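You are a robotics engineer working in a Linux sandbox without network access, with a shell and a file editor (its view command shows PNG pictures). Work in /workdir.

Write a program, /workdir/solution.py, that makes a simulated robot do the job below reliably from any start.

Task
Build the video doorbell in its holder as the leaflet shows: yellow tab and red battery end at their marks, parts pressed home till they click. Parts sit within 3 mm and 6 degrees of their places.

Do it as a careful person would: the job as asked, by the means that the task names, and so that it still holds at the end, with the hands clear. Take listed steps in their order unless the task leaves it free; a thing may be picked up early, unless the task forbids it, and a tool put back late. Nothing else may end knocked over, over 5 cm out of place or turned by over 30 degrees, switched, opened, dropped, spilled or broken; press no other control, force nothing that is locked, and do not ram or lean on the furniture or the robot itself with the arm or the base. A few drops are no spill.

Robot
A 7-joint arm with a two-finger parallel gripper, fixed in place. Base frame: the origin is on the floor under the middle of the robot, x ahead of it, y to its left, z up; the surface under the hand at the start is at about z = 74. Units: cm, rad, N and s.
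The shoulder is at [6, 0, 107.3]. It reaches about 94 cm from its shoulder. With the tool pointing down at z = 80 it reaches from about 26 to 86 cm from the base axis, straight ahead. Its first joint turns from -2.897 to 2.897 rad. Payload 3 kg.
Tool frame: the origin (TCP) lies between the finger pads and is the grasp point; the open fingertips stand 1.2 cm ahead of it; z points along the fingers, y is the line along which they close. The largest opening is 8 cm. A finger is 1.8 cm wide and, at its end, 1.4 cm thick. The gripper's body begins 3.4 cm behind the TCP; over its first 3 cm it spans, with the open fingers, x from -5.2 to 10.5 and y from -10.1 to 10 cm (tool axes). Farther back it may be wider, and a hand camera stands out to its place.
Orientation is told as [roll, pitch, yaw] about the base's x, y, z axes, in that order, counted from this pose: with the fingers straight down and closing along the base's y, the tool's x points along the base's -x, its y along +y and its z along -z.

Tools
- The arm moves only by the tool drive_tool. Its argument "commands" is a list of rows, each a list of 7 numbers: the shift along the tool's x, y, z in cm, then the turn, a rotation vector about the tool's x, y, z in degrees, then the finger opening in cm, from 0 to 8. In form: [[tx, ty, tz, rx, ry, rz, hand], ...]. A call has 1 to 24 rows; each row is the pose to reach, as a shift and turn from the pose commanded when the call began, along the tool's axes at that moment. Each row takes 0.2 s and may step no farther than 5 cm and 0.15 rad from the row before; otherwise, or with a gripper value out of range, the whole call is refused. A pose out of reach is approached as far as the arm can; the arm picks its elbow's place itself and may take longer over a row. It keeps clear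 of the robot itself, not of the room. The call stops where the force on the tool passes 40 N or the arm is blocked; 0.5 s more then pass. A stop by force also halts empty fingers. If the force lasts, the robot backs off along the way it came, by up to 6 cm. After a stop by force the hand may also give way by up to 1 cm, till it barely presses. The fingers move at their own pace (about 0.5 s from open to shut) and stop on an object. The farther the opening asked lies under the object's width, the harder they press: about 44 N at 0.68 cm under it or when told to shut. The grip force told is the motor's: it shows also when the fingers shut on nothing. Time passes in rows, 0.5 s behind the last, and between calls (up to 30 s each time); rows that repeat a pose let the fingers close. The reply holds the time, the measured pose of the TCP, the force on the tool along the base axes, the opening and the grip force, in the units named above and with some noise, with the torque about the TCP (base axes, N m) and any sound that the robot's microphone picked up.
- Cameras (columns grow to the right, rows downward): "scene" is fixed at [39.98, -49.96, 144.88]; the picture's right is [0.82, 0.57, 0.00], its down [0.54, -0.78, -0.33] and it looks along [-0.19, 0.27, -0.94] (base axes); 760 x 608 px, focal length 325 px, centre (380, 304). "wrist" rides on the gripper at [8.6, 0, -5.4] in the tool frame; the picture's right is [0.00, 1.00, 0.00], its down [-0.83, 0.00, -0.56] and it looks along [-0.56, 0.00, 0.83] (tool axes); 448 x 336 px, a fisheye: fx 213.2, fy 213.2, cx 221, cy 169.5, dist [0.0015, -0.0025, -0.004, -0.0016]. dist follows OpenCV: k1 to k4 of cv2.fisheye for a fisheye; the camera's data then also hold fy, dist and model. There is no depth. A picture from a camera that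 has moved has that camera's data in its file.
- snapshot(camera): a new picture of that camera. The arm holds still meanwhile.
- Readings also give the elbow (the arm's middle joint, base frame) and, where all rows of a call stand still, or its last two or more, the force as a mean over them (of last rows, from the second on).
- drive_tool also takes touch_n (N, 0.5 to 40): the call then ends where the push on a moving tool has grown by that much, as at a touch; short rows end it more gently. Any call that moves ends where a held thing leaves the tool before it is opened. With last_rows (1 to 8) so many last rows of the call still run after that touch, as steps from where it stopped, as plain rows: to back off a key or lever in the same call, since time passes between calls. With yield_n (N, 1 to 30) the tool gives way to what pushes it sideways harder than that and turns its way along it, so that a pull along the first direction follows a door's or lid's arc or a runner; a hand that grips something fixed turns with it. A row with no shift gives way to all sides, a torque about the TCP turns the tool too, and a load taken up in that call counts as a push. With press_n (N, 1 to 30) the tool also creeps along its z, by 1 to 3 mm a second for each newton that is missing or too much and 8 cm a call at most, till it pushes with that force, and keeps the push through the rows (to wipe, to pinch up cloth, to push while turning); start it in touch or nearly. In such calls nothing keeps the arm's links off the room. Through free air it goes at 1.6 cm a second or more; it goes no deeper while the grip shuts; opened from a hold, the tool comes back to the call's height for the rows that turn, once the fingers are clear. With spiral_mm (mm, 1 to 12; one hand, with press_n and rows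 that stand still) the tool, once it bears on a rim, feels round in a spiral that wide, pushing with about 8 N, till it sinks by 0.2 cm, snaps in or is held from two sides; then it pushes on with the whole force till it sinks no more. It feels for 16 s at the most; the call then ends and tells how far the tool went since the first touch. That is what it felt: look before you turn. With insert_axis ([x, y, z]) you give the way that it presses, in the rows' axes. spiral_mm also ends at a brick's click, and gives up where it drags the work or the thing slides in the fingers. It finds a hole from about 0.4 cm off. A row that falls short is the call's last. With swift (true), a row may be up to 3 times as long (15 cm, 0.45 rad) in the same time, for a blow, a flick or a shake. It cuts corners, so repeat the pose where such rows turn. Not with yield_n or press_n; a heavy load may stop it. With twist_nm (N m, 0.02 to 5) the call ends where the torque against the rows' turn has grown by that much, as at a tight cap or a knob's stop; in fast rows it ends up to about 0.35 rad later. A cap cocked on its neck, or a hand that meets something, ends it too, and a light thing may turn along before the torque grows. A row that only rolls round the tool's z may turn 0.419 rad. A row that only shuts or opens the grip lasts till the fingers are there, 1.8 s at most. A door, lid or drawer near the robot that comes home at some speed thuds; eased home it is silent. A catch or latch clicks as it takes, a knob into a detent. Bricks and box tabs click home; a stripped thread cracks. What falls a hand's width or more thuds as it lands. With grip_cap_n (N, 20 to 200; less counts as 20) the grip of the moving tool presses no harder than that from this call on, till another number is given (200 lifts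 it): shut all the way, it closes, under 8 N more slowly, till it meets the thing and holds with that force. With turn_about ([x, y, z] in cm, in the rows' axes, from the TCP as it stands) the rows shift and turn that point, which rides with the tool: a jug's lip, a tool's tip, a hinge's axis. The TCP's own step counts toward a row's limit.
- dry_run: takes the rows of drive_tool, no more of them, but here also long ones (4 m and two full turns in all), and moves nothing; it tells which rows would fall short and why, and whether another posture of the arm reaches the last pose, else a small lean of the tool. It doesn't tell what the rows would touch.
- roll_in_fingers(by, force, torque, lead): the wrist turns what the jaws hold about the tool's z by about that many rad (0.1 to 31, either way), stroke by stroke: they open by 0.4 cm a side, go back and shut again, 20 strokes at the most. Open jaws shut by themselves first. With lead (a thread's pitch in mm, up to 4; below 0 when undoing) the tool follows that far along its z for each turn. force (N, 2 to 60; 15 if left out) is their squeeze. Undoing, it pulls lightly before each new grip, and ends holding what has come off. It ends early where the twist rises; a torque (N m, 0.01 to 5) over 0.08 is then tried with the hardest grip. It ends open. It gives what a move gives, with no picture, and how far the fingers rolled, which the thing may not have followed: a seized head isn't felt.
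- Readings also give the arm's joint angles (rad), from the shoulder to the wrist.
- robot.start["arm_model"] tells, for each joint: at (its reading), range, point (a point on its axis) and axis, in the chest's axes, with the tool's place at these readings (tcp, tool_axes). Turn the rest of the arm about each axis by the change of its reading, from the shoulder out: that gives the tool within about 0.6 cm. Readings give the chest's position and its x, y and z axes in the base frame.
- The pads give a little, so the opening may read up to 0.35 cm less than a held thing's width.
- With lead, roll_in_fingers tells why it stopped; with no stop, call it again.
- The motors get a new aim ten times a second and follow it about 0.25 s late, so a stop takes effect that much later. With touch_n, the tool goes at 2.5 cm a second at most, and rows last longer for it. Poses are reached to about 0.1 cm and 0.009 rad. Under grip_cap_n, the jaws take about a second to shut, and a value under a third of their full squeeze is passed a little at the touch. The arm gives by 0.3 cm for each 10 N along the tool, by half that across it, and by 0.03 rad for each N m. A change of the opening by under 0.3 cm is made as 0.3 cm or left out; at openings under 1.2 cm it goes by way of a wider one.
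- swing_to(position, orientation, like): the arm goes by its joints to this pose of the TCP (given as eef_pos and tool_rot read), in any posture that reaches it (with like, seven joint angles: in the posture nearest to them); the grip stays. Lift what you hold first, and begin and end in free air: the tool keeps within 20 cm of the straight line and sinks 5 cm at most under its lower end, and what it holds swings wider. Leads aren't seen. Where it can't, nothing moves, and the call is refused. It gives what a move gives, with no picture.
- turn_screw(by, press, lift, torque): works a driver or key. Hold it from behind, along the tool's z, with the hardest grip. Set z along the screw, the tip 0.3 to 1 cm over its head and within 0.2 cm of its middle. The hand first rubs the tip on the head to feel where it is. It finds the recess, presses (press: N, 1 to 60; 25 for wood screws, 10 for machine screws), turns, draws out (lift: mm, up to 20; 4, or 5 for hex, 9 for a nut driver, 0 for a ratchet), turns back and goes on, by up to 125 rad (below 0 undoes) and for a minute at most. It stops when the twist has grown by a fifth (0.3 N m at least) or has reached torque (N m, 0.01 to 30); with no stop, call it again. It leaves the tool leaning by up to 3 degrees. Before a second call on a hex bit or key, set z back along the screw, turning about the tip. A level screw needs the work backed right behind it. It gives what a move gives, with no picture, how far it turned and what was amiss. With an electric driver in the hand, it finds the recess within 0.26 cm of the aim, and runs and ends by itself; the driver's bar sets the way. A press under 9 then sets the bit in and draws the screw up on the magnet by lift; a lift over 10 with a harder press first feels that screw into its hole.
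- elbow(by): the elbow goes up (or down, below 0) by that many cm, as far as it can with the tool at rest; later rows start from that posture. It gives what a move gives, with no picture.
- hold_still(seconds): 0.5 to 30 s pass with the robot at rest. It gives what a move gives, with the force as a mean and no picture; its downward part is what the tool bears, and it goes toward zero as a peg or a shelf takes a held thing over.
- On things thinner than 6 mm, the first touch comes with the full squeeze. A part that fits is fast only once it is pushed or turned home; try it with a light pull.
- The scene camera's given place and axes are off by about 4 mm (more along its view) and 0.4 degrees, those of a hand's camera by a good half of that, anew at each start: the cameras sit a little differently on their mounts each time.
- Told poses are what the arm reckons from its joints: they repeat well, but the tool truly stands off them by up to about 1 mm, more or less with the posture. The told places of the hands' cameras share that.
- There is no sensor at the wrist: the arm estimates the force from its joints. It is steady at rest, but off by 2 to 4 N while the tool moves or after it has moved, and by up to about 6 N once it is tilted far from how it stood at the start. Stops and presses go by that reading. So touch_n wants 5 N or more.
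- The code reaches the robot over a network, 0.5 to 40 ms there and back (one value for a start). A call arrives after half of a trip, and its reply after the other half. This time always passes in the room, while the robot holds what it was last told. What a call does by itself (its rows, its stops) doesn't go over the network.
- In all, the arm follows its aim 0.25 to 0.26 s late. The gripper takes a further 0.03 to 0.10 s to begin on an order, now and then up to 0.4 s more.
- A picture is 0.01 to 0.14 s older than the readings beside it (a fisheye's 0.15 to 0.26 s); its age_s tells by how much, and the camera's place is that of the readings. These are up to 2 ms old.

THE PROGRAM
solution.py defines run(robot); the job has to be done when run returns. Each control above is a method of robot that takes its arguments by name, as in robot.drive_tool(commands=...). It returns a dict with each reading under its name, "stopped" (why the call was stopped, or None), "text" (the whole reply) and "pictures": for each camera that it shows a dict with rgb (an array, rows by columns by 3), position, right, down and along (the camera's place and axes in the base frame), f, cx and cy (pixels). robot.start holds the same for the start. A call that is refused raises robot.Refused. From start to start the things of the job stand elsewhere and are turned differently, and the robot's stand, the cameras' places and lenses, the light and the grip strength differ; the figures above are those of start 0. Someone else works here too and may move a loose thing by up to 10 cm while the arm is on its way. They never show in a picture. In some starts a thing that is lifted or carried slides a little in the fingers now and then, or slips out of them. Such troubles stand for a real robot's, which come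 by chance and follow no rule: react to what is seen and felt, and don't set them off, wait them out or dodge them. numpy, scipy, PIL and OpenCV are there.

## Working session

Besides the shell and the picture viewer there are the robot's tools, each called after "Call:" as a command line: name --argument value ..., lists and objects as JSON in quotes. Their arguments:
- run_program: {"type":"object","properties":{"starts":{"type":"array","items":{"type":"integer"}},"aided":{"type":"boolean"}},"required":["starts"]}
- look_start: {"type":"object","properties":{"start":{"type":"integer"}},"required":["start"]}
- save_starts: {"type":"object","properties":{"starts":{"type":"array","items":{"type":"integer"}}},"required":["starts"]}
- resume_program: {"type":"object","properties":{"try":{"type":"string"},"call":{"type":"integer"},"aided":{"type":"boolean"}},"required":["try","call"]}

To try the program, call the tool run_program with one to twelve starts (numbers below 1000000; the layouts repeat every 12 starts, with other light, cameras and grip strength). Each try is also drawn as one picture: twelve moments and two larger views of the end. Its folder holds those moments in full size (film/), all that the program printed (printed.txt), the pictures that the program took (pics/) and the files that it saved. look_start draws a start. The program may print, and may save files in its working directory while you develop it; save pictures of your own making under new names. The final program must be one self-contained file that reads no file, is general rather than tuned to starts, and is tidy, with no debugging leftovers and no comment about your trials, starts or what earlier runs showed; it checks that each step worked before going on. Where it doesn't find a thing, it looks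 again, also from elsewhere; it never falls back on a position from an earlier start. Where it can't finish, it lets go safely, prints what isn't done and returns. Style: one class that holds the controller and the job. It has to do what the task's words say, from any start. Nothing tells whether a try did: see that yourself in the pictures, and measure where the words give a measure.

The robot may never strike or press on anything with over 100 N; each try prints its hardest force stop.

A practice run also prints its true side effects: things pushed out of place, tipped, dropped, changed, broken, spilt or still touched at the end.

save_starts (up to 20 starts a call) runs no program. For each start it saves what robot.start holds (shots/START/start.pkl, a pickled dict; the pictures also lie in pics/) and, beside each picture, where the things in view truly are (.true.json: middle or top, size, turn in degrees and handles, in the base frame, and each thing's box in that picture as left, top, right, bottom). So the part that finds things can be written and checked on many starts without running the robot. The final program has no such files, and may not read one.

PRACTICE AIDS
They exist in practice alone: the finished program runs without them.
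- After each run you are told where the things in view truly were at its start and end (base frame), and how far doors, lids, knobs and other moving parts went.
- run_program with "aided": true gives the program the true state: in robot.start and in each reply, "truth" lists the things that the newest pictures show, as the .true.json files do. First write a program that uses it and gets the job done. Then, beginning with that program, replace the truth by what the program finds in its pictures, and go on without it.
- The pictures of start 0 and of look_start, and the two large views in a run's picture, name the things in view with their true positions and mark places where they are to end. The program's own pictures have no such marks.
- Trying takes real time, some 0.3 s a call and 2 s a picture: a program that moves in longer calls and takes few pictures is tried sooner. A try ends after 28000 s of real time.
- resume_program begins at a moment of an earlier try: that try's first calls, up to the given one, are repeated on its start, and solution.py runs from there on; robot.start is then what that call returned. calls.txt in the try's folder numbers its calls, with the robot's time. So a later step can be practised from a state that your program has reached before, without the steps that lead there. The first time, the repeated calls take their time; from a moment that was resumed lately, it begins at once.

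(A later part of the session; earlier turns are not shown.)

```bash
cd /workdir/src; cat c_vision.py
```

```text
    # ------------------------------------------------------------------ pictures

    def develop(self, picture, tool, opening):
        """A wrist picture with its colours told relative to the table and to the local light."""
        rgb = picture["rgb"].astype(np.float32)
        logs = np.log(cv2.GaussianBlur(rgb, (0, 0), 0.7) + 8)
        tones = np.dstack([logs[..., 1], logs[..., 0] - logs[..., 1], logs[..., 2] - logs[..., 1]])
        camera = frame(picture["position"])
        camera[:3, :3] = Rotation.from_matrix(np.c_[picture["right"], picture["down"], picture["along"]]).as_matrix()
        view = Record(camera=camera, tool=tool, opening=opening, dist=picture["dist"],
                      focus=np.array([picture["f"], picture["fy"]]), middle=np.array([picture["cx"], picture["cy"]]),
                      rgb=cv2.GaussianBlur(rgb, (0, 0), 0.6))
        view.usable = self.unhidden(view, rgb.shape[:2])
        if self.cast is None:
            self.cast = self.table_cast(tones[view.usable > 0])
        tones[..., 1:] -= self.cast
        light = tones[..., 0] + 0.12 * (tones[..., 1] > 0.3)
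        ground = view.usable * ((np.linalg.norm(tones[..., 1:], axis=2) < 0.06)
                                | (np.linalg.norm(tones[..., 1:] - TRAY_TONE[1:], axis=2) < 0.08))
        level = np.median(light[ground > 0]) if ground.any() else np.median(light)
        for _ in range(2):
            weight = ground * (light > level - 0.35) + np.float32(1e-3) * (ground == 0)
            sums = cv2.resize(np.dstack([weight * np.where(ground, light, level), weight]).astype(np.float32),
                              None, fx=0.25, fy=0.25, interpolation=cv2.INTER_AREA)
            sums = cv2.resize(cv2.GaussianBlur(sums, (0, 0), 6), light.shape[::-1])
            level = sums[..., 0] / sums[..., 1]
        tones[..., 0] -= level
        view.tones = tones
        return view

    @staticmethod
    def table_cast(tones):
        """The commonest hue among those that a khaki table can have."""
        counts, reds, blues = np.histogram2d(tones[:, 1], tones[:, 2], (np.arange(-0.1, 0.25, 0.01),
                                                                        np.arange(-0.4, -0.06, 0.01)))
        i, j = np.unravel_index(cv2.GaussianBlur(counts, (0, 0), 1.5).argmax(), counts.shape)
        near = np.linalg.norm(tones[:, 1:] - [reds[i], blues[j]], axis=1) < 0.05
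        return np.median(tones[near, 1:], axis=0)

    def unhidden(self, view, size):
        """1 where the picture shows the room, 0 on the gripper and outside the fisheye's circle."""
        mask = np.zeros(size, np.uint8)
        cv2.circle(mask, tuple(int(x) for x in view.middle), int(1.07 * view.focus[0]), 1, -1)
        for sign in (-1, 1):
            for sections in (FINGER[:2], FINGER[1:3], FINGER[2:]):
                corners = [(sx * x, sign * (view.opening / 2 + y), z) for z, x, *ys in sections
                           for y in ys for sx in (-1, 1)]
                pixels = self.project(view, carry(view.tool, corners)).astype(np.int32)
                cv2.fillConvexPoly(mask, cv2.convexHull(pixels), 0)
        edge = self.project(view, carry(view.tool, [(3.3, y, -3.3) for y in np.linspace(-12, 12, 13)]))
        cv2.fillPoly(mask, [np.r_[edge, [[size[1], size[0]], [0, size[0]]]].astype(np.int32)], 0)
        return mask.astype(np.float32)

    def eye(self, view):
        return (view.camera @ self.mount)[:3, 3]

    def project(self, view, points, mount=None):
        """The pixels at which points of the base frame appear."""
        camera = view.camera @ (self.mount if mount is None else mount)
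        local = (points - camera[:3, 3]) @ camera[:3, :3]
        off_axis = np.maximum(np.hypot(local[..., 0], local[..., 1]), 1e-9)
        angle = np.arctan2(off_axis, local[..., 2])
        radius = angle * np.polyval([*view.dist[::-1], 1], np.minimum(angle, 1.3) ** 2)
        return view.middle + view.focus * local[..., :2] * (radius / off_axis)[..., None]

    @staticmethod
    def sample(image, pixels, interpolation=cv2.INTER_LINEAR):
        return cv2.remap(image, pixels.astype(np.float32), None, interpolation)

    def grid(self, view, middle, reach, scale):
        """The pixels of a level square grid with `scale` cells a cm; its rows follow y."""
        ticks = np.arange(-int(reach * scale), int(reach * scale) + 1) / scale
        return self.project(view, middle + np.dstack(np.meshgrid(ticks, ticks, [0.0])))

    def colours(self, view, middle, reach, scale):
        """The share of each colour in the cells of a grid, 0 where they are hidden."""
        pixels = self.grid(view, middle, reach, scale)
        tones = self.sample(view.tones, pixels)
        distances = tones ** 2 @ SPREADS.T ** -2 - 2 * tones @ (MEANS / SPREADS ** 2).T + ((MEANS / SPREADS) ** 2).sum(1)
        shares = (1 + distances / 6) ** -4.5 / SPREADS.prod(1) ** 0.5
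        return np.float32(shares / shares.sum(2, keepdims=True)) * self.sample(view.usable, pixels)[..., None]

    # ------------------------------------------------------------------ shapes in pictures

    @staticmethod
    def flatten(points, eye, middle, cells, scale):
        """Where points fall on a level grid around `middle`, seen from `eye`."""
        stretch = (eye[2] - middle[2]) / np.maximum(eye[2] - points[..., 2:], 1.0)
        return (eye[:2] + (points[..., :2] - eye[:2]) * stretch - middle[:2]) * scale + cells

    def paint(self, shape, pose, eye, middle, reach, scale):
        """The surface labels that a thing in this pose casts on a grid."""
        cells = int(reach * scale)
        labels = np.zeros((2 * cells + 1, 2 * cells + 1), np.uint8)
        local_eye = carry(np.linalg.inv(pose), eye)

        def fill(outline, label):
            cv2.fillConvexPoly(labels, np.int32(outline * 16), label, shift=4)

        def rims(part):
            return self.flatten(carry(pose, part.rims), eye, middle, cells, scale).astype(np.float32)

        for part in sorted(shape, key=lambda b: (-abs(local_eye[2] - b.heights[0]), -np.hypot(*(local_eye[:2] - b.at)))):
            low, high = rims(part)
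            beneath = labels.copy() if part.hole else None
            fill(cv2.convexHull(np.r_[low, high]), part.side)
            if local_eye[2] > part.heights[1]:
                fill(high, part.top)
            if part.hole and not part.heights[0] < local_eye[2] < part.heights[1]:
                low, high = (cv2.convexHull(rim) for rim in rims(part.hole))
                area, floor = cv2.intersectConvexConvex(low, high)
                if area > 1:
                    gap = cv2.fillConvexPoly(np.zeros_like(labels), np.int32(floor * 16), 1, shift=4)
                    np.copyto(labels, beneath, where=gap > 0)
        width = 2 * int(np.ceil(0.35 * scale)) + 1
        grown = cv2.dilate(np.uint8(labels > 0), cv2.getStructuringElement(cv2.MORPH_ELLIPSE, (width, width)))
        labels[(grown > 0) & (labels == 0)] = AROUND
        return labels

    @staticmethod
    def span(shape):
        """The middle of a shape in its own frame, and the reach of a grid that holds its picture."""
        points = np.vstack([part.rims.reshape(-1, 3) for part in shape])
        height = points[:, 2].max()
        return np.array([0, 0, height / 2]), 1.08 * np.hypot(points[:, 0], points[:, 1]).max() + 0.8 * height + 0.4

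    def match(self, shape, views, poses, slack, scale, tilting=False):
        """The pose, shifted level by up to `slack`, that the colours favour, and how well it agrees (up to 1)."""
        core, reach = self.span(shape)
        middle = carry(poses[0], core)
        margin = int(slack * scale)
        wide = (int(reach * scale) + margin + 0.5) / scale
        shares = [self.colours(view, middle, wide, scale) for view in views]
        votes = [np.ascontiguousarray((share @ VOTES).transpose(2, 0, 1)) for share in shares]

        def rate(pose):
            total, masks = np.zeros((2 * margin + 1, 2 * margin + 1), np.float32), []
            for view, vote in zip(views, votes):
                labels = self.paint(shape, pose, self.eye(view), middle, reach, scale)
                masks.append(labels >= SOLID)
                for label in np.flatnonzero(np.bincount(labels.ravel())[AROUND:]) + AROUND:
                    total += cv2.matchTemplate(vote[label], np.float32(labels == label), cv2.TM_CCORR)
            _, score, _, cell = cv2.minMaxLoc(total)
            return score, pose, cell, masks

        best = max(map(rate, poses), key=lambda rated: rated[0])
        radius = reach - 1.6 * core[2]
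        for step in (0.6, 0.3, 0.15) if tilting else ():
            for _ in range(4):
                pose, angle = best[1], min(step / radius, step / 2)
                changes = [frame((0, 0, sign * step)) @ pose for sign in (-1, 1)]
                changes += [pose @ frame(core, turn) @ frame(-core) for turn in angle * np.r_[np.eye(3), -np.eye(3)]]
                best = max([best, *map(rate, changes)], key=lambda rated: rated[0])
                if best[1] is pose:
                    break
        score, pose, (i, j), masks = best
        seen = sum(share[j:j + len(mask), i:i + len(mask)][mask].sum() for share, mask in zip(shares, masks))
        whole = np.mean([mask.sum() for mask in masks])
        return Record(pose=frame(((i - margin) / scale, (j - margin) / scale, 0)) @ pose,
                      agreement=score / max(seen, 0.6 * whole, 1), area=score / max(seen, 1) * whole / scale ** 2)

    def borders(self, shape, pose, view):
        """Points and tangents (own frame) of the colour borders that a view should show, and the colour steps."""
        eye = self.eye(view)
        local_eye = carry(np.linalg.inv(pose), eye)
        points, tangents, owners = [], [], []
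        for part, sign in [(part, 1) for part in shape] + [(part.hole, -1) for part in shape if part.hole]:
            facing = sign * ((local_eye - part.rims[0]) * part.normals).sum(1) > 0
            along = np.cross([0, 0, 1.0], part.normals)
            tall = np.ptp(part.heights) > 0.1
            pieces = [(part.rims[0], along, (facing & tall) | (local_eye[2] < part.heights[0])),
                      (part.rims[1], along, facing | (local_eye[2] > part.heights[1]))]
            if np.ptp(part.heights) > 0.5 and sign > 0:
                pieces += [(part.rims[0] + share * (part.rims[1] - part.rims[0]), 0 * along + [0, 0, 1],
                            facing != np.roll(facing, 1)) for share in (0.2, 0.4, 0.6, 0.8)]
            for rim, tangent, visible in pieces:
                points.append(rim[visible])
                tangents.append(tangent[visible])
                owners.append(np.tile([part.side, part.top], (visible.sum(), 1)))
        points, tangents, owners = np.vstack(points), np.vstack(tangents), np.vstack(owners)

        core, reach = self.span(shape)
        middle, scale = carry(pose, core), min(24, 210 / reach)
        labels = self.paint(shape, pose, eye, middle, reach, scale)
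        cells, ahead = (self.flatten(carry(pose, x), eye, middle, len(labels) // 2, scale)
                        for x in (points, points + 0.01 * tangents))
        across = unit(ahead - cells)[:, ::-1] * [1, -1]
        sides = np.stack([self.sample(labels, (cells + sign * 1.8 * across)[None], cv2.INTER_NEAREST)[0]
                          for sign in (1, -1)], axis=1)
        keep = ((sides[:, 0] != sides[:, 1]) & (sides.max(1) >= SOLID) & (sides != VAGUE).all(1)
                & (sides[:, :, None] == owners[:, None]).any((1, 2)))

        pixels = self.grid(view, middle, reach, scale / 3)
        labels = cv2.resize(labels, pixels.shape[:2], interpolation=cv2.INTER_NEAREST_EXACT)
        rgb, usable = self.sample(view.rgb, pixels), self.sample(view.usable, pixels) > 0.99
        tints = np.full((len(LABELS), 3), np.nan)
        for label in np.unique(labels[usable & (labels >= SOLID)]):
            tints[label] = np.median(rgb[usable & (labels == label)], axis=0)
        return points[keep], tangents[keep], tints[sides[keep]]

    def trace(self, shape, pose, view, radius):
        """Finds a shape's borders within `radius` pixels: own points, pixels found, normals and weights."""
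        points, tangents, tints = self.borders(shape, pose, view)
        pixels = self.project(view, carry(pose, points))
        along = unit(self.project(view, carry(pose, points + 0.01 * tangents)) - pixels)
        normals = along[:, ::-1] * [1, -1]
        steps = np.arange(-radius - 1.5, radius + 1.6, 0.5)
        lines = pixels[:, None] + steps[:, None] * normals[:, None]
        shown = self.sample(view.usable, lines).min(1) > 0.99 if len(points) else []
        if not np.any(shown):
            return np.zeros((0, 3)), np.zeros((0, 2)), np.zeros((0, 2)), np.zeros(0)
        points, pixels, along, normals, lines, tints = (x[shown] for x in (points, pixels, along, normals, lines, tints))
        profiles = np.mean([self.sample(view.rgb, lines + side * along[:, None], cv2.INTER_CUBIC)
                            for side in (-1, 0, 1)], axis=0)
        tints = np.where(np.isnan(tints), profiles[:, [0, -1]], tints)
        change = tints[:, 1] - tints[:, 0]
        slopes = np.einsum("nsc,nc->ns", profiles[:, 2:] - profiles[:, :-2], unit(change))
        inner = slopes[:, 1:-1]
        peaks = inner * (inner >= slopes[:, 2:]) * (inner >= slopes[:, :-2]) * np.exp(-0.5 * (steps[2:-2] / radius) ** 2)
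        rows, k = np.arange(len(points)), peaks.argmax(1)
        before, top, after = slopes[rows, k], slopes[rows, k + 1], slopes[rows, k + 2]
        offsets = steps[k + 2] + 0.25 * np.clip((before - after) / np.minimum(before - 2 * top + after, -1e-6), -1, 1)
        weights = (peaks.max(1) > 0) * np.clip((top - 1.5) / 10, 0, 1)
        return points, pixels + offsets[:, None] * normals, normals, weights

    def refine(self, shape, views, pose, spread, radii=(3, 2, 1.5, 1.5), calibrate=False):
        """Fits a pose, and if asked the camera's mount, to the borders in the views.

        `spread` tells how far the given pose may be off along and about its own axes.
        Returns the pose and the share of the borders that were found where it puts them.
        """
        spread = np.r_[spread, [0.3] * 3 + [0.01] * 3] if calibrate else np.array(spread)
        state, mount = np.zeros(len(spread)), self.mount

        def unpack(x):
            return pose @ frame(x[:3], x[3:6]), mount @ frame(x[6:9], x[9:]) if calibrate else mount

        def misses(x):
            trial, trial_mount = unpack(x)
            return np.concatenate([((self.project(view, carry(trial, points), trial_mount) - found) * normals).sum(1)
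                                   for view, (points, found, normals, _) in zip(views, traces)])

        for radius in radii:
            traces = [self.trace(shape, unpack(state)[0], view, radius) for view in views]
            trust = np.concatenate([trace[3] for trace in traces])
            miss = misses(state)
            slope = np.column_stack([(misses(state + 1e-4 * axis) - miss) / 1e-4 for axis in np.eye(len(state))])
            for _ in range(4):
                weights = trust / (1 + (miss / (0.3 * radius)) ** 2)
                step = np.linalg.solve(slope.T * weights @ slope + np.diag(spread ** -2.0),
                                       -slope.T @ (weights * miss) - state / spread ** 2)
                state, miss = state + step, miss + slope @ step
            self.mount = unpack(state)[1]
        return unpack(state)[0], np.sum((trust > 0) & (np.abs(miss) < 1)) / max(len(miss), 10)

    # ------------------------------------------------------------------ finding things

    def sharpness(self, view, points):
        """How well a view shows these places of the table: best from close by and from straight above."""
        rays = self.eye(view) - points
        return rays[..., 2] ** 4 / (rays ** 2).sum(-1) ** 3

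    def mosaic(self, views, middle, reach, scale=3):
        """The colours around a place, each cell mainly from the view that shows it best."""
        middle = np.array([middle[0], middle[1], TABLE_Z + 1.5])
        ticks = np.arange(-int(reach * scale), int(reach * scale) + 1) / scale
        places = middle + np.dstack(np.meshgrid(ticks, ticks, [0.0]))
        total = sum(self.colours(view, middle, reach, scale) * self.sharpness(view, places)[..., None] ** 3
                    for view in views)
        shares = np.float32(total / np.maximum(total.sum(2, keepdims=True), 1e-30))
        shares = {hue: shares[..., HUES == hue].sum(2) for hue in HUES}
        bare = cv2.erode(np.uint8(shares["ground"] + shares["tray"] + shares["blend"] > 0.5), np.ones((3, 3)))
        table = np.zeros_like(bare)
        if bare.any():
            outline = max(cv2.findContours(bare, cv2.RETR_EXTERNAL, cv2.CHAIN_APPROX_SIMPLE)[0], key=cv2.contourArea)
            cv2.fillConvexPoly(table, cv2.convexHull(outline), 1)
        away = np.linalg.norm((places - SHOULDER)[..., :2], axis=2)
        table = (cv2.erode(table, np.ones((2 * scale + 1, 2 * scale + 1))) > 0) & (away > 33) & (away < 92)
        return Record(views=views, places=places, scale=scale, shares=shares, table=table)

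    def spots(self, name, mosaic):
        """The places where a thing's colour gathers on the bare table, the likeliest first."""
        size = np.prod(SHAPES[name][0].half) ** 0.5 * mosaic.scale
        gathered = cv2.GaussianBlur(mosaic.shares[LOOKS[name][0]], (0, 0), 0.8 * size)
        ground = cv2.GaussianBlur(mosaic.shares["ground"] + mosaic.shares["tray"], (0, 0), 1.3 * size + 3)
        highest = cv2.dilate(gathered, np.ones((4 * mosaic.scale + 1, 4 * mosaic.scale + 1)))
        peaks = (gathered == highest) & (gathered > 0.03) & mosaic.table
        return mosaic.places[peaks][np.argsort(-(gathered * ground)[peaks])]

    def best_views(self, views, place, count):
        """The views that show a place best."""
        patch = place + np.dstack(np.meshgrid([-1.5, 0, 1.5], [-1.5, 0, 1.5], [0.0]))
        worth = [self.sharpness(view, place) * self.sample(view.usable, self.project(view, patch)).mean() ** 4
                 for view in views]
        return [views[k] for k in np.argsort(worth)[::-1][:count] if worth[k] >= 0.1 * max(worth)]

    def without(self, views, names):
        """The same views with these things blanked out."""
        copies = []
        for view in views:
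            usable = view.usable.copy()
            for name in set(names) & set(self.poses):
                for part in SHAPES[name]:
                    for rim in np.linspace(*part.rims, 4):
                        pixels = np.int32(self.project(view, carry(self.poses[name], rim)))
                        cv2.fillPoly(usable, [pixels], 0)
                        cv2.polylines(usable, [pixels], True, 0, 4)
            copies.append(Record(**{**vars(view), "usable": usable}))
        return copies

    def recognise(self, name, views, place, posture=(0, 0, 0), tilting=False):
        """The best match of a thing near a place, lying in a posture on the table or in a tray."""
        shape, posture = SHAPES[name], frame(turn=posture)
        core, reach = self.span(shape)
        full = LOOKS[name][1] if abs(posture[2, 2]) > 0.99 else 2 * np.pi
        height = -carry(posture, self.corners(name) - core)[:, 2].min()
        poses = [frame((place[0], place[1], TABLE_Z + level + height), yaw * UP) @ posture @ frame(-core)
                 for level in ((0, TRAY_FLOOR) if reach < 6 else (TRAY_FLOOR * (reach < 11),))
                 for yaw in np.linspace(0, full, max(1, int(full * reach)), endpoint=False)]
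        return self.match(shape, views, poses, 0.5 + 0.35 * reach, min(10, 36 / reach), tilting)

    def middle(self, name, pose=None):
        return carry(self.poses[name] if pose is None else pose, self.span(SHAPES[name])[0])

    def sightings(self, name, mosaic, count):
        """A thing's level fits at the likeliest spots of a mosaic, the best first, with scores of up to 2."""
        found = []
        for place in self.spots(name, mosaic)[:count]:
            views = self.best_views(mosaic.views, place, 2)
            match = self.recognise(name, views, place)
            if match.agreement > -0.3:
                pose, support = self.refine(SHAPES[name], views, match.pose, (1, 1, 0.3, 0.003, 0.003, 0.1), (4, 2, 1.5))
                found.append(Record(name=name, pose=pose, score=match.agreement + support))
        return sorted(found, key=lambda sighting: -sighting.score)

    def note_furniture(self, views):
        """Notes where the trays and the leaflet stand around the holder."""
        holder = self.poses["holder"]
        self.trays = []
        for tray in self.sightings("tray", self.mosaic(views, holder[:3, 3], 55, 2), 4):
            if tray.score > 1 and all(np.linalg.norm((tray.pose - other)[:3, 3]) > 15 for other in self.trays):
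                self.trays.append(tray.pose)
        if holder[:3, 1] @ (holder[:3, 3] - SHOULDER) < 0:
            holder = holder @ frame(turn=np.pi * UP)
        foot = holder @ frame((0, 18, 0))
        match = self.match(SHAPES["leaflet foot"], self.best_views(views, foot[:3, 3], 3),
                           [foot @ frame(turn=yaw * UP) for yaw in np.arange(-0.4, 0.41, 0.03)], 18, 2)
        if match.agreement > 0.2:
            self.poses["leaflet"] = match.pose @ frame(turn=(LEAFLET_SLOPE, 0, 0))

    def note_parts(self, views, middle, reach, least):
        """Notes the loose parts around a place, each at the spot that suits it best, and returns their names."""
        noted = []
        for group in (["board", "cover"], [name for name in PARTS if name not in ("board", "cover")]):
            group = [name for name in group if name in self.loose]
            known = [name for name in self.poses if name not in self.loose or name in noted]
            mosaic = self.mosaic(self.without(views, known), middle, reach)
            found = [sighting for name in group for sighting in self.sightings(name, mosaic, 10 if reach > 20 else 4)]
            for sighting in sorted(found, key=lambda sighting: -sighting.score):
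                name, place = sighting.name, self.middle(sighting.name, sighting.pose)
                if (sighting.score > least and name not in noted
                        and all(np.linalg.norm(self.middle(other) - place) > 2 for other in noted)):
                    noted.append(name)
                    self.poses[name] = sighting.pose
        return noted

    def fit(self, name, views, pose, level):
        """A part's pose fitted from a rough one, with a score of about 2 at the most."""
        shape, freedom = SHAPES[name], 0.003 if level else 0.2
        if level:
            core = self.span(shape)[0]
            pose = frame(carry(pose, core) - core, np.arctan2(pose[1, 0], pose[0, 0]) * UP)
        pose, support = self.refine(shape, views, pose, (0.5, 0.5, 0.5, freedom, freedom, 0.2), (4, 3, 2, 1.5, 1.5))
        agreement = self.match(shape, views, [pose], 0, min(16, 100 / self.span(shape)[1])).agreement
        rests = level and np.abs(pose[2, 3] - TABLE_Z - np.array([0, TRAY_FLOOR, TRAY_RIM])).min() < 0.22
        return Record(pose=pose, level=rests, score=support + agreement + 0.2 * rests)

    def measure(self, name, views, place):
        """The best fit of a part near a place, whether it stands, leans or has toppled."""
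        fits = [self.fit(name, views, self.recognise(name, views, place).pose, level=True)]
        for posture in POSTURES[:1] if name in ("board", "cover") else POSTURES:
            fits.append(self.fit(name, views, self.recognise(name, views, place, posture, True).pose, level=False))
            if tilt(fits[-1].pose) < 0.03:
                fits.append(self.fit(name, views, fits[-1].pose, level=True))
        return max(fits, key=lambda fit: fit.score)
```

```bash
cd /workdir/src; cat d_search.py e_job.py
```

```text
    # ------------------------------------------------------------------ looking around

    def look(self, goal=None):
        if goal is not None:
            self.travel(goal)
        picture = self.robot.snapshot(camera="wrist")["pictures"]["wrist"]
        return self.develop(picture, self.measured(), self.reading["opening"])

    def find_holder(self):
        """Turns the camera on the spot till it sees the holder."""
        place = self.tool[:3, 3].copy()
        for turn in (None, 0, 0.8, -0.8, 1.6, -1.6):
            self.cast = None
            view = self.look(None if turn is None else tool_pose(place, azimuth(place) + turn))
            found = self.sightings("holder", self.mosaic([view], place, 75, 2), 4)
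            if found and found[0].score > 0.65:
                self.poses["holder"] = found[0].pose
                return
        raise RuntimeError("the holder is not in sight")

    def survey(self, stagger=0.0):
        """Views of the whole work place, from two arcs around the robot."""
        holder = self.poses["holder"][:3, 3]
        away = np.linalg.norm((holder - SHOULDER)[:2])
        views = []
        for radius, arcs in ((away - 21, (-37, -18, 0, 18, 37)), (min(away, 68), (43, 22, 0, -22, -43))):
            for arc in arcs:
                angle = azimuth(holder) + (arc - stagger * np.sign(arc)) / radius
                place = SHOULDER + (radius - stagger / 2) * heading(angle)
                views.append(self.look(tool_pose((*place[:2], TABLE_Z + 22), angle)))
        return views

    def calibrate(self):
        """Looks at the holder from all sides, for its exact pose and for the camera's true place on the hand."""
        shape, holder = SHAPES["holder"], self.poses["holder"]
        outward = azimuth(holder[:3, 3])
        outward += wrap(2 * (np.arctan2(holder[1, 1], holder[0, 1]) - outward)) / 2
        views = []
        for quarter, height, ahead in ((-1, 8, 0), (-1, 15, 3), (0, 15, 2), (0, 7, 0), (1, 8, 0), (1, 15, 3), (2, 9, 0)):
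            yaw = outward + quarter * np.pi / 2
            views.append(self.look(tool_pose(holder[:3, 3] + height * UP + ahead * heading(yaw), yaw)))
        holder, support = self.refine(shape, views, holder, (1, 1, 0.003, 0.003, 0.003, 0.1),
                                      (8, 6, 4, 3, 2, 1.5, 1.5), calibrate=True)
        if support < 0.5:
            raise RuntimeError("the holder could not be measured")
        pins = self.match(shape[-2:], views, [holder, holder @ frame(turn=np.pi * UP)], 0, 20)
        self.poses["holder"] = self.assembly = pins.pose

    def take_stock(self):
        """Finds the holder and all that lies around it."""
        self.find_holder()
        holder = self.poses["holder"][:3, 3]
        outward = azimuth(holder)
        self.cast = None
        view = self.look(tool_pose(holder + 24 * UP - 5 * heading(outward), outward))
        found = self.sightings("holder", self.mosaic([view], holder, 25), 2)
        if not found or found[0].score < 1:
            raise RuntimeError("the holder is not in sight")
        self.poses["holder"] = frame((*found[0].pose[:2, 3], TABLE_Z)) @ frame(-found[0].pose[:3, 3]) @ found[0].pose
        views = self.survey()
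        self.note_furniture(views)
        self.calibrate()
        self.note_furniture(views)
        self.note_parts(views, holder, 55, 0.7)

    def viewpoint(self, place, side):
        """A pose that shows a place from close by and from one side."""
        outward = azimuth(place)
        for back in range(20):
            pose = tool_pose((*place[:2], TABLE_Z + 10.5 + back / 2), outward)
            pose[:3, 3] += (2 - back) * heading(outward) + side * heading(outward + np.pi / 2)
            if self.strain(pose) < 0.7 and self.clearance([pose], 8) > 1:
                break
        return pose

    def inspect(self, name, place):
        """Looks for a part around a place and notes its pose. Returns the fit with its views, or None."""
        for _ in range(3):
            self.hand = 8.0
            nearer = np.sign(azimuth(self.tool[:3, 3]) - azimuth(place)) or 1
            views = [self.look(self.viewpoint(place, side * nearer)) for side in (6, -6)]
            noted = self.note_parts(views, place, 14, 1.0)
            views = self.without(views, [other for other in self.poses
                                         if other != name and (other in noted or other not in self.loose)])
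            spots = [self.middle(name)] if name in noted else self.spots(name, self.mosaic(views, place, 14))[:3]
            best = max((self.measure(name, views, spot) for spot in spots), key=lambda fit: fit.score, default=None)
            if not best or best.score < 0.9:
                return None
            self.poses[name], best.views = best.pose, views
            if np.linalg.norm((self.middle(name) - place)[:2]) < 3:
                return best
            place = self.middle(name)
        return None

    def locate(self, name):
        """Finds a part: where it was last seen, else wherever new surveys hint at it."""
        found = name in self.poses and self.inspect(name, self.middle(name))
        for stagger in (0, 8):
            if found:
                break
            self.poses.pop(name, None)
            views, holder = self.survey(stagger), self.poses["holder"][:3, 3]
            self.note_furniture(views)
            noted = self.note_parts(views, holder, 55, 0.7)
            leads = [self.middle(name)] if name in noted else []
            claimed = [other for other in self.poses if other != name and (other in noted or other not in self.loose)]
            leads += list(self.spots(name, self.mosaic(self.without(views, claimed), holder, 55))[:4])
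            found = next(filter(None, (self.inspect(name, place) for place in leads)), None)
        if not found:
            raise RuntimeError(f"the {name} is not in sight")
        return found

    # ------------------------------------------------------------------ taking and setting down

    def grasps(self, name):
        """All ways to take a part as it lies, each with a cost for all but the room around it."""
        period = LOOKS[name][1]
        for number, hold in enumerate(PARTS[name].grips):
            if hold.across is None:
                turns = [(spin, 0) if period == 0 else (0, spin) for spin in np.arange(24) * np.pi / 12]
            else:
                turns = [(spin, hold.across - Y + flip) for spin in np.arange(0, 6, period) for flip in (0, np.pi)]
            for (spin, turn), pitch in product(turns, np.arange(-24, 24) * np.pi / 24):
                part = self.poses[name] @ frame(turn=spin * UP)
                pads = part @ frame(hold.at, turn * UP) @ frame(turn=(0, pitch, 0)) @ TOOL_DOWN
                lean = np.pi - tilt(pads)
                for shallower, gap in product((0, 0.25, 0.5), (0.55, 0.3)) if lean < 0.85 else ():
                    tool = pads @ frame((0, 0, hold.depth - shallower - FINGERTIP))
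                    direct = number == 0 and pitch == 0 and shallower == 0
                    cost = (3 * (not direct) + 0.3 * min(number, 2) + 2 * abs(pitch) + lean + 3 * shallower + 2 * (0.55 - gap)
                            + 0.1 * abs(self.yaw_and_lean(tool)[0] - azimuth(tool[:3, 3]) - 0.4))
                    yield Record(name=name, tool=tool, pose=np.linalg.inv(tool) @ part, direct=direct, cost=cost,
                                 width=hold.width, opening=hold.width + 2 * gap)

    def plan_grasp(self, name):
        best, lowest = None, np.inf
        for grasp in sorted(self.grasps(name), key=lambda grasp: grasp.cost):
            if grasp.cost >= lowest:
                break
            strain = self.strain(grasp.tool)
            if strain < 1:
                room = self.clearance([grasp.tool, grasp.tool @ frame((0, 0, -1.2))], grasp.opening, name)
                cost = grasp.cost + 1.5 * strain + 10 * max(0, 0.35 - room)
                if room > 0.05 and cost < lowest:
                    best, lowest = grasp, cost
        if not best:
            raise RuntimeError(f"there is no room to take the {name}")
        return best

    def pick(self, name):
        """Finds a part, takes it and lifts it."""
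        found = self.locate(name)
        grasp = self.plan_grasp(name)
        self.hand = grasp.opening
        view = self.look(grasp.tool @ frame((0, 0, -6.5)))
        before = self.poses[name]
        again = self.fit(name, [*found.views, view], before, found.level).pose
        if self.refine(SHAPES[name], [view], again, np.full(6, 1e-3), (2,))[1] < 0.35:
            raise RuntimeError(f"the {name} is not where it was")
        self.poses[name] = again
        grasp = self.plan_grasp(name)
        self.hand = grasp.opening
        self.travel(grasp.tool @ frame((0, 0, -6.5)))
        if self.move(grasp.tool @ frame((0, 0, -2.2)), 2.2):
            self.move(grasp.tool, 0.45, touch_n=7)
        short = -(np.linalg.inv(grasp.tool) @ self.measured())[2, 3]
        if short > 0.25:
            self.snags += [self.measured() @ frame((0, side * (grasp.opening / 2 + 0.7), FINGERTIP)) @ TOOL_DOWN
                           for side in (-1, 1)]
            raise RuntimeError(f"a finger met something beside the {name}")
        self.settle(grasp.tool @ frame((0, 0, -max(short, 0))))
        self.hand = 0.0
        self.stay(7, grip_cap_n=20 if name == "seal" else 45)
        if abs(self.reading["opening"] - grasp.width) > 0.3:
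            raise RuntimeError(f"the fingers did not close on the {name} as planned")
        grasp.pose = np.linalg.inv(self.measured()) @ grasp.tool @ grasp.pose
        self.held = grasp
        del self.poses[name]
        self.lift()

    def lift(self):
        """Raises the hand, with what it holds, clear of the things on the table."""
        points = carry(self.tool, FINGER_POINTS)
        if self.held:
            points = np.r_[points, carry(self.tool @ self.held.pose, self.corners(self.held.name))]
        distance = TABLE_Z + CARRY_HEIGHT - points[:, 2].min()
        if distance > 0:
            self.rise(distance)

    def check_hold(self):
        """Measures how the held part sits in the fingers, and tells whether it is fit to go in."""
        view, held = self.look(), self.held
        shape, expected = SHAPES[held.name], view.tool @ held.pose
        free, support = self.refine(shape, [view], expected, (0.3, 0.3, 0.3, 0.05, 0.05, 0.05), (6, 4, 3, 2, 1.5))
        along = 0.15 if LOOKS[held.name][1] == 0 else 0.05
        spread = np.abs(held.pose[:3, :3].T) @ (along, 0.2, 0.04)
        turns = (0.01, 0.01, 0.01) if held.name in ("board", "cover") else (0.003, 0.003, 0.003)
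        held.pose = np.linalg.inv(view.tool) @ self.refine(shape, [view], expected, (*spread, *turns), (6, 4, 3, 2, 1.5))[0]
        return True

    def release(self):
        name, self.hand = self.held.name, self.held.opening
        self.poses[name], self.held = self.measured() @ self.held.pose, None
        self.stay(4)
        self.move(self.tool @ frame((0, 0, -2.5)), 1.3)
        self.lift()

    def put_down(self):
        """Sets the held part on a free spot before the holder, as upright as the hand allows."""
        name, holder = self.held.name, self.poses["holder"][:3, 3]
        outward = azimuth(holder)
        spots = carry(frame(holder, outward * UP), lattice((-21, -9), (-24, 24), (0.5, 0.5), step=1.5))
        room = np.minimum(self.room_at(spots), self.span(SHAPES[name])[1] + 4)
        spot = spots[np.argmax(room - 0.05 * np.linalg.norm(spots - holder, axis=1))]
        lean = self.yaw_and_lean(np.linalg.inv(self.held.pose))[1]
        angle = np.linalg.norm(lean)
        lean = carry(frame(turn=-self.yaw_and_lean(np.linalg.inv(self.held.pose))[0] * UP), unit(lean))
        options = []
        for leaning, yaw in product(np.linspace(min(angle, 0.95), 0, 10), outward + np.arange(-3, 6) * np.pi / 6):
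            tool = tool_pose(spot, yaw, leaning * carry(frame(turn=yaw * UP), lean))
            corners = carry(tool @ self.held.pose, self.corners(name))
            tool[:3, 3] += (*(spot - corners.mean(0))[:2], TABLE_Z + 0.25 - corners[:, 2].min())
            if self.strain(tool) < 0.5 and self.clearance([tool], self.held.opening) > 0.2:
                options.append((0.05 * abs(yaw - self.yaw_and_lean(self.tool)[0]) - leaning, len(options), tool))
        goal = min(options)[2] if options else tool_pose(spot + 2 * UP, outward)
        self.lift()
        self.travel(frame(CARRY_HEIGHT * UP) @ goal)
        if self.move(frame(1.2 * UP) @ goal, 2.0):
            self.move(frame(-0.9 * UP) @ goal, 0.25, touch_n=5)
        self.release()

    # ------------------------------------------------------------------ fitting

    def seat(self, name):
        return self.assembly @ frame(PARTS[name].seat)

    def height(self):
        """How high the held part's underside is in the holder's frame."""
        return (np.linalg.inv(self.assembly) @ self.measured() @ self.held.pose)[2, 3]

    def insert(self):
        """Brings the held part to its seat, feels for the way in and presses it home; tells whether it is."""
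        name = self.held.name
        part = PARTS[name]
        seats = [self.seat(name) @ frame(turn=turn * UP) for turn in ((0, np.pi) if LOOKS[name][1] == 0 else (0,))]
        seat = min(seats, key=lambda seat: abs(self.yaw_and_lean(seat @ np.linalg.inv(self.held.pose))[0]
                                               - azimuth(seat[:3, 3]) - np.pi / 4))

        def tool_at(height):
            return frame((height - part.seat[2]) * UP) @ seat @ np.linalg.inv(self.held.pose)

        self.travel(tool_at(CARRY_HEIGHT))
        if not self.check_hold():
            return False
        self.clicked = False
        self.move(tool_at(part.rim + 0.6), 1.0)
        self.settle(tool_at(part.rim + 0.6))
        unloaded = self.reading["force"][2]
        for _ in range(3):
            self.move(frame((part.seat[2] - 0.5 - self.height()) * UP) @ self.tool, 0.2, touch_n=6)
            if self.height() < part.lodged or self.clicked:
                break
            self.stay(3, press_n=10, spiral_mm=4)
            if self.height() < part.lodged or self.clicked:
                break
            self.rise(max(self.reading["force"][2] - unloaded, 0) / STIFFNESS + 0.2)
        home = self.height() < part.lodged
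        if part.clicks and home and not self.clicked:
            self.stay(12, press_n=28)
        if part.clicks:
            home = self.clicked
        self.rise(max(self.reading["force"][2] - unloaded - 3, 0) / STIFFNESS)
        return home

    def review(self, name):
        """Looks at a part just fitted and tells whether it sits in its place."""
        above = self.tool.copy()
        above[2, 3] = TABLE_Z + 10
        self.hand = 8.0
        views = [self.look(above @ frame((0, side, 0))) for side in (-4, 4)]
        if name == "board":
            pose = self.refine(SHAPES[name], views, self.seat(name), (0.3, 0.3, 0.3, 0.05, 0.05, 0.05), (4, 3, 2, 1.5))[0]
        self.poses[name] = self.seat(name)
        return True

    def install(self, name):
        """Fits one part. After a setback it is set down, sought anew and taken again."""
        for _ in range(8):
            try:
                if self.held:
                    self.put_down()
                self.pick(name)
                if self.held.direct and self.check_hold() and self.insert():
                    self.release()
                    if self.review(name):
                        self.loose.remove(name)
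                        return
            except RuntimeError as setback:
                print(f"Setback: {setback}.")
                self.back_off()
        raise RuntimeError(f"the {name} would not go in")

    def back_off(self):
        """Frees empty fingers from what is around them and raises them."""
        if not self.held:
            self.hand = min(8.0, self.reading["opening"] + 0.8)
            self.stay(3)
            self.move(self.tool @ frame((0, 0, -2.5)), 1.3)
            self.lift()

    def build(self):
        try:
            self.take_stock()
            for name in PARTS:
                self.install(name)
            print("The doorbell is built.")
        except (RuntimeError, self.robot.Refused) as trouble:
            print(f"Stopped: {trouble}. Not fitted: {', '.join(self.loose)}.")
            with suppress(RuntimeError, self.robot.Refused):
                if self.held:
                    self.put_down()
        with suppress(RuntimeError, self.robot.Refused):
            self.rise(max(0.0, TABLE_Z + 20 - self.tool[2, 3]), 4.0)


def run(robot):
    Doorbell(robot).build()
```

```bash
cd /workdir/dev; ls; cat lib.py tail.py build.py tr.sh st.py; ls /workdir /workdir/runs; nproc
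```

```text
base.py
build.py
c1.py
data.py
e1.py
e2.py
e3.py
e4.py
e5.py
fits.pkl
geo.py
he1.pkl
lib.py
m1.py
m2.py
meas.py
q1.py
q10.py
q2.py
q3.py
q4.py
q5.py
q6.py
q7.py
q8.py
q9.py
st.py
t1.py
t2.py
t3.py
t4.py
t5.py
t6.py
t7.py
tail.py
tr.sh
import os
if os.path.exists('/workdir/v/a.png'): os.remove('/workdir/v/a.png')
import sys,glob,time
from geo import save,grid,gam
from data import *
src=''.join(open(f).read() for f in sorted(glob.glob('/workdir/src/[a-e]_*.py')))
exec(compile(src,'src','exec'))
NAMES={'board':'doorbell board','module':'doorbell module','battery':'battery','speaker':'speaker','button':'bell button','light ring':'light ring','seal':'lens seal','cover':'doorbell cover','bezel':'lens bezel','holder':'doorbell shell'}
def tool(r):
    M=frame(r['eef_pos']); M[:3,:3]=Rotation.from_euler('xyz',r['tool_rot']).as_matrix(); return M@TOOL_DOWN
def views(k):
    P,T,R=load(k); d=Doorbell(Record(start=R['survey_0'])); V={}
    for n in ['survey_2']+list(P):
        if n!='scene': V[n]=d.develop(P[n],tool(R[n]),R[n]['opening']); V[n].raw=P[n]['rgb']
    return d,V,T
def tpose(T,n):
    t=T[NAMES[n]]; return frame([*t['centre'][:2],74 if n=='holder' else t['foot_top_z'][0]],[0,0,np.radians(t['yaw'])])
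PAL=np.array([[150,140,100],[110,100,70],[255,150,150],[200,110,110],[255,0,255],[0,0,0],[60,0,0],[255,255,255],[0,160,0],[0,0,255],[0,220,220],[220,0,0],[230,170,0],[255,255,0]],'f4')
def classimg(v):
    s=(1+(((v.tones[:,:,None]-MEANS)/SPREADS)**2).sum(3)/6)**-4.5/SPREADS.prod(1)**.5; s/=s.sum(2,keepdims=True)
    return ((s@PAL)*(.5+.5*v.usable[...,None])).astype('u1')
def show(d,shape,pose,v,half=None,n=220):
    core,reach=d.span(shape); half=half or reach*.8; c=carry(pose,core); o=d.eye(v); D=np.linalg.norm(c-o); z=(c-o)/D
    r=unit(v.camera[:3,0]-z*(z@v.camera[:3,0])); dn=np.cross(z,r)
    a,b=np.meshgrid(np.linspace(-half,half,n),np.linspace(-half,half,n))
    im=gam(d.sample(v.raw,d.project(v,c+a[...,None]*r+b[...,None]*dn),cv2.INTER_CUBIC),.65).copy()
    pts,found,nor,w=d.trace(shape,pose,v,1.5)
    if len(pts):
      miss=((d.project(v,carry(pose,pts))-found)*nor).sum(1)
      q=carry(pose,pts)-o; q*=D/(q@z)[:,None]
      for a,b,m,ww in zip(q@r,q@dn,miss,w): cv2.circle(im,(int((half+a)/2/half*(n-1)*16),int((half+b)/2/half*(n-1)*16)),10,(0,255,0) if ww>0 and abs(m)<.7 else (255,0,255),-1,cv2.LINE_AA,4)
    return im
def calib(d,V,T):
    H=[V[f'holder_{i}'] for i in range(7)]
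    p,s=d.refine(SHAPES['holder'],H,tpose(T,'holder'),[1,1,.5,.01,.01,.1],radii=(8,6,4,3,2,1.5,1.5),calibrate=True)
    return p,s
def calib(d,V,T):
    H=[V[f'holder_{i}'] for i in range(7)]
    return d.refine(SHAPES['holder'],H,tpose(T,'holder'),[1,1,.003,.003,.003,.1],radii=(8,6,4,3,2,1.5,1.5),calibrate=True)
def dims(name,cases,spread,calibrate=False,damp=.25,radius=2.5,fixed=(),quiet=False,gain=1.3):
    """cases: (d,views,pose). Linear regression of the block dimensions."""
    shape=SHAPES[name]+[b.hole for b in SHAPES[name] if b.hole]; nb=len(shape); K=7; H=np.eye(nb*K)/damp**2; g=np.zeros(nb*K); cnt=np.zeros(nb); allm=[]
    for i,j in fixed: H[i*K+j,i*K+j]=1e9
    allp=np.vstack([b.rims.reshape(-1,3) for b in shape]); who=np.concatenate([[(i,k,j) for k in (0,1) for j in range(len(b.normals))] for i,b in enumerate(shape)])
    for d,vs,pose in cases:
        Js=[];Ds=[];ms=[];ws=[]
        for v in vs:
            pts,found,nor,w=d.trace(SHAPES[name],pose,v,radius)
            if not len(pts): continue
            f=lambda P,M=pose,mo=None:((d.project(v,carry(M,P),mo)-found)*nor).sum(1)
            m=f(pts); G=np.stack([(f(pts+1e-4*e)-m)/1e-4 for e in np.eye(3)],1)
            J=[(f(pts,pose@frame(1e-4*e[:3],1e-4*e[3:]))-m)/1e-4 for e in np.eye(6)]
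            if calibrate: J+=[(f(pts,pose,d.mount@frame(1e-4*e[:3],1e-4*e[3:]))-m)/1e-4 for e in np.eye(6)]
            D=np.zeros((len(pts),nb*K)); dist=np.linalg.norm((pts[:,None]-allp)*[30,30,1],axis=2)
            for r,(i,k,j) in enumerate(who[dist.argmin(1)]):
                b=shape[i]; n=b.normals[j]; s=np.sign(np.round(pts[r,:2]-b.at,6)); o=i*K; cnt[i]+=w[r]>0
                if b.half[0]==b.half[1]==b.corner: D[r,o]=G[r]@n
                else:
                    D[r,o]=G[r,0]*s[0]*(abs(n[0])>1e-6); D[r,o+1]=G[r,1]*s[1]*(abs(n[1])>1e-6)
                    if min(abs(n[:2]))>1e-6: D[r,o+2]=G[r,:2]@(n[:2]-s)
                if dist[r].min()<1e-6: D[r,o+3+k]=G[r,2]
                if np.any(b.at): D[r,o+5:o+7]=G[r,:2]
            Js.append(np.array(J).T);Ds.append(D);ms.append(m);ws.append(w/(1+(m/.8)**2)); allm.append(m[w>0])
        J,D,m,w=map(np.concatenate,(Js,Ds,ms,ws)); sp=np.r_[spread,[.3]*3+[.01]*3] if calibrate else np.array(spread)
        A=np.linalg.inv(J.T*w@J+np.diag(sp**-2.)); B=D.T*w@J
        H+=D.T*w@D-B@A@B.T; g+=D.T@(w*m)-B@A@(J.T@(w*m))
    x=-np.linalg.solve(H,g).reshape(nb,K); sd=np.sqrt(np.diag(np.linalg.inv(H))).reshape(nb,K)
    if not quiet: print(name,'median miss',np.round(np.median(np.abs(np.concatenate(allm))),2))
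    for i,(b,dx,s,c) in enumerate(zip(list(shape),x,sd,cnt)):
        cur=np.r_[b.half,b.corner,b.heights,b.at]; new=cur+np.clip(dx*gain,-.1,.1)*(s<.08)
        if np.ptp(b.heights)<.06: new[3]=new[4]-np.ptp(b.heights)
        circ=b.half[0]==b.half[1]==b.corner
        shape[i]=block(new[0] if circ else tuple(new[:2]),tuple(new[3:5]),LABELS[b.side],LABELS[b.top],at=tuple(new[5:]),corner=max(.02,min(new[2],*new[:2])) if b.corner>.06 else .05)
        shape[i].hole=b.hole; b.__dict__.update(shape[i].__dict__)
        if not quiet: print('  ',i,LABELS[b.side],int(c),' '.join(f'{n}={a:.2f}{e:+.2f}' for n,a,e,q in zip(['hx','hy','r','z0','z1','x','y'],cur,dx,s) if q<.08))
import json
from PIL import Image
class Run:
    def __init__(s,name):
        s.dir=f'/workdir/runs/{name}/'; s.shots,s.calls=pickle.load(open(s.dir+'log.pkl','rb')); s.by={x['n']:x for x in s.shots}; s.files=dict(zip(s.by,sorted(glob.glob(s.dir+'pics/*_wrist.png'),key=lambda f:int(f.split('/')[-1].split('_')[0]))[1:]))
    def pic(s,n):
        f=s.files[n][:-4]; p=json.load(open(f+'.json')); p['rgb']=np.array(Image.open(f+'.png').convert('RGB')); return p
    def state(s,n):
        x=s.by[n]; d=Doorbell(Record(start=dict(eef_pos=[50,0,90],tool_rot=[0,0,0],opening=x['opening'])))
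        d.tool=x['tool']; d.cast=x['cast']; d.mount=x['mount']; d.poses=dict(x['poses']); d.trays=list(x['trays']); d.loose=list(x['loose']); d.assembly=x['assembly']; return d
    def view(s,d,n):
        x=s.by[n]; p=s.pic(n); v=d.develop(p,x['tool'],x['opening']); v.raw=p['rgb']; return v
    def pc(s,a,b):
        for n,tag,rows,o,r in s.calls:
            if a<=n<=b: print(n,tag,rows,o,'t',r['time'],np.round(np.array(r['eef_pos'])-[0,0,74],2),'F',np.round(r['force']),'o',r['opening'],'g',r['grasp_force'],(r['stopped'] or '')[:40],r.get('heard',''))


# ======================= development tail =======================
import pickle, time, traceback
NAMES={'board':'doorbell board','module':'doorbell module','battery':'battery','speaker':'speaker','button':'bell button','light ring':'light ring','seal':'lens seal','cover':'doorbell cover','bezel':'lens bezel','holder':'doorbell shell'}
class Spy:
    def __init__(s,robot): s.r=robot; s.start=robot.start; s.Refused=robot.Refused; s.truth={}; s.n=0; s.calls=[]; s.out=open('trace.txt','w'); s.t=0; s.tag=''
    def log(s,*a): print(f'{s.n:3d} {s.t:5.1f}',*a,file=s.out,flush=True)
    def know(s,r):
        s.n+=1; s.t=r.get('time',s.t); s.now=r.get('truth') or []
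        for t in s.now: s.truth[t['name']]=t
        return r
    def snapshot(s,**k): return s.know(s.r.snapshot(**k))
    def drive_tool(s,**k):
        r=s.know(s.r.drive_tool(**k)); o={a:b for a,b in k.items() if a!='commands'}
        s.calls.append((s.n,s.tag,len(k['commands']),o,{a:b for a,b in r.items() if a not in('pictures','wrist','scene','truth')}))
        odd=[str(v)[:90] for a,v in r.items() if (a.startswith('out of') or a=='heard' or a=='stopped') and v]
        if odd or 'press_n' in o: s.log('   call',s.tag,o,odd,'F',np.round(r['force']),'z %.2f o %.2f'%(r['eef_pos'][2]-74,r['opening']),'h %.2f'%s.d.height() if s.d.held and s.tag=='insert' and False else '')
        return r
def six(M): return ' '.join(f'{x:.2f}' for x in M[:3,3])+' |'+' '.join(f'{x:.1f}' for x in Rotation.from_matrix(M[:3,:3]).as_rotvec(degrees=True))
class Dev(Doorbell):
    def __init__(s,robot):
        s.spy=Spy(robot); s.spy.d=s; s.shots=[]; s.name=''; super().__init__(s.spy); s.log=s.spy.log
        for m in ('take_stock','calibrate','survey','inspect','pick','check_hold','insert','review','put_down','release'): s.tagged(m)
    def tagged(s,m):
        f=getattr(s,m)
        def g(*a,**k):
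            old,s.spy.tag=s.spy.tag,m
            try: return f(*a,**k)
            except RuntimeError as e:
                if not getattr(e,'seen',0): s.log('!!',m,e); e.seen=1
                raise
            finally: s.spy.tag=old
        setattr(s,m,g)
    def look(s,goal=None):
        v=super().look(goal)
        s.shots.append(dict(n=s.spy.n,tag=s.spy.tag,name=s.name,tool=v.tool,opening=v.opening,cast=s.cast,mount=s.mount,held=s.held and s.held.pose.copy(),poses=dict(s.poses),trays=list(s.trays),loose=list(s.loose),assembly=s.assembly,truth=s.spy.now))
        return v
    def err(s,name,pose):
        t=s.spy.truth.get(NAMES[name])
        if not t: return ''
        e=s.middle(name,pose)-t['centre']; y=np.degrees(wrap(np.arctan2(pose[1,0],pose[0,0])-np.radians(t['yaw']))) if LOOKS[name][1] else 0
        return f'[err {e[0]:.1f} {e[1]:.1f} {e[2]:.1f} y{y:.0f} true tilt {t["tilt"]}]'
    def rel(s,name):
        t=s.spy.truth.get(NAMES[name]); h=s.spy.truth.get(NAMES['holder'])
        if not t or not h: return ''
        e=carry(frame(turn=-np.radians(h['yaw'])*UP),np.array(t['centre'])-h['centre'])
        return f'[true {e[0]:.1f} {e[1]:.1f} z{t["foot_top_z"][0]-74:.1f} y{np.degrees(wrap(np.radians(t["yaw"]-h["yaw"]))):.0f} t{t["tilt"]}]'
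    def take_stock(s):
        super().take_stock(); s.log('holder',six(s.assembly),s.err('holder',s.assembly),'mount',six(s.mount),'trays',len(s.trays),'missing',[n for n in [*PARTS,'leaflet'] if n not in s.poses])
    def install(s,name):
        s.name=name; s.log('==',name); super().install(name)
    def inspect(s,name,place):
        r=super().inspect(name,place)
        s.log(' inspect',np.round(place[:2],1),r and f'score {r.score:.2f} level {r.level} z {r.pose[2,3]-74:.2f} tilt {np.degrees(tilt(r.pose)):.0f} '+s.err(name,r.pose)); return r
    def plan_grasp(s,name):
        g=super().plan_grasp(name); s.plan=f'direct {g.direct} cost {g.cost:.1f} lean {180-np.degrees(tilt(g.tool)):.0f} pitch {180-np.degrees(tilt(g.pose)):.0f} strain {s.strain(g.tool):.1f} room {s.clearance([g.tool],g.opening,name):.2f} '+s.err(name,s.poses[name]); return g
    def pick(s,name):
        s.plan=''
        try: super().pick(name)
        finally: s.log(' pick',s.plan,'o',s.reading['opening'])
    def check_hold(s):
        before=s.held.pose.copy(); r=super().check_hold(); s.log(' hold',r,six(np.linalg.inv(before)@s.held.pose)); return r
    def height(s):
        h=super().height(); P=np.linalg.inv(s.seat(s.held.name))@s.measured()@s.held.pose
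        if s.spy.n!=getattr(s,'said',0): s.log('   at',f'h {h:.2f} xy {P[0,3]:.2f} {P[1,3]:.2f} F {s.reading["force"][2]:.0f}'); s.said=s.spy.n
        return h
    def insert(s):
        r=super().insert(); s.height(); s.log(' insert',r); return r
    def review(s,name):
        r=super().review(name); s.log(' review',r,s.rel(name),'asm',six(np.linalg.inv(s.poses['holder'])@s.assembly)); return r
    def put_down(s):
        s.log(' put_down'); super().put_down()
def run(robot):
    d=Dev(robot); t=time.time()
    try: d.build()
    except Exception: print(traceback.format_exc()[-700:])
    d.log('end',round(time.time()-t),'s real',round(time.process_time()),'cpu')
    pickle.dump((d.shots,d.spy.calls),open('log.pkl','wb'))
import glob,sys
s=''.join(open(f).read() for f in sorted(glob.glob('/workdir/src/[a-e]_*.py')))
for t in sys.argv[1:]: s+=open('/workdir/dev/'+t+'.py').read()
compile(s,'s','exec'); open('/workdir/solution.py','w').write(s); print(len(s.splitlines()),'lines')
#!/bin/bash
# tr.sh run_start part [maxlines]
awk -v p="== $2" 'index($0,p){f=1;print;next} /== /{f=0} f' /workdir/runs/$1/trace.txt | sed -e "s/stopped in row \([0-9]*\): /r\1 /" -e "s/the force on the tool changed[^']*/touch/" -e "s/; the commanded[^']*//" -e "s/  */ /g" | cut -c1-190 | head -${3:-40}
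import sys,glob,re,numpy as np
S={}
for f in sorted(sum((glob.glob(f'/workdir/runs/{r}_*/trace.txt') for r in sys.argv[1:]),[])):
    cur=None
    for l in open(f):
        if '== ' in l: name=l.split('== ')[1].strip()
        if ' hold ' in l:
            if cur is None or cur.get('done') or len(cur['holds'])>=2: cur=dict(holds=[],at=[],spiral=0,f=f.split('/')[-2]); S.setdefault(name,[]).append(cur)
            cur['holds'].append([float(x) for x in re.findall(r'-?\d+\.\d+',l.split('hold')[1])][:6])
        if '!!' in l and cur: cur['done']=1
        m=re.search(r'at h (\S+) xy (\S+) (\S+)',l)
        if m and cur: cur['at'].append([float(x) for x in m.groups()]); cur.setdefault('kinds',[]).append(kind); kind=''
        elif 'call insert' in l: kind='spiral' if 'spiral' in l else 'press' if 'press_n' in l else 'touch'; cur['spiral']+=kind=='spiral'
        elif ' hold ' in l: kind=''
        if ' insert True' in l or ' insert False' in l: cur['ok']='True' in l; cur['done']=1
f2=lambda a:' '.join(f'{x:5.2f}' for x in a)
for n,L in S.items():
    L=[c for c in L if 'ok' in c]; T=np.array([c['at'][c['kinds'].index('touch')] for c in L]); E=np.array([c['at'][-1] for c in L]); H=np.array([c['holds'][:2] for c in L])
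    print(f'{n:10s} n={len(L)} ok={sum(c["ok"] for c in L)} spirals',''.join(str(c['spiral']) for c in L),'| touch xy sd',f2(T[:,1:].std(0)),'| end',f2(E.mean(0)),'sd',f2(E.std(0)))
    print('     touch h',f2(np.sort(T[:,0]))); print('     hold1',f2(H[:,0,:3].mean(0)),'sd',f2(H[:,0,:3].std(0)),'hold2',f2(H[:,1,:3].mean(0)),'sd',f2(H[:,1].std(0)))
/workdir:
dev
pics
runs
shots
solution.py
src
start0
v

/workdir/runs:
002_start1
003_start1
004_start1
005_start1
006_start1
007_start1
008_start1
009_start1
010_start1
011_start1
012_start1
013_start12
013_start15
013_start16
014_start13
014_start14
014_start17
014_start18
014_start19
014_start20
014_start21
014_start22
014_start23
015_start1
016_start24
016_start25
016_start26
016_start27
016_start28
016_start29
016_start30
016_start31
016_start32
016_start33
016_start34
016_start35
2
```

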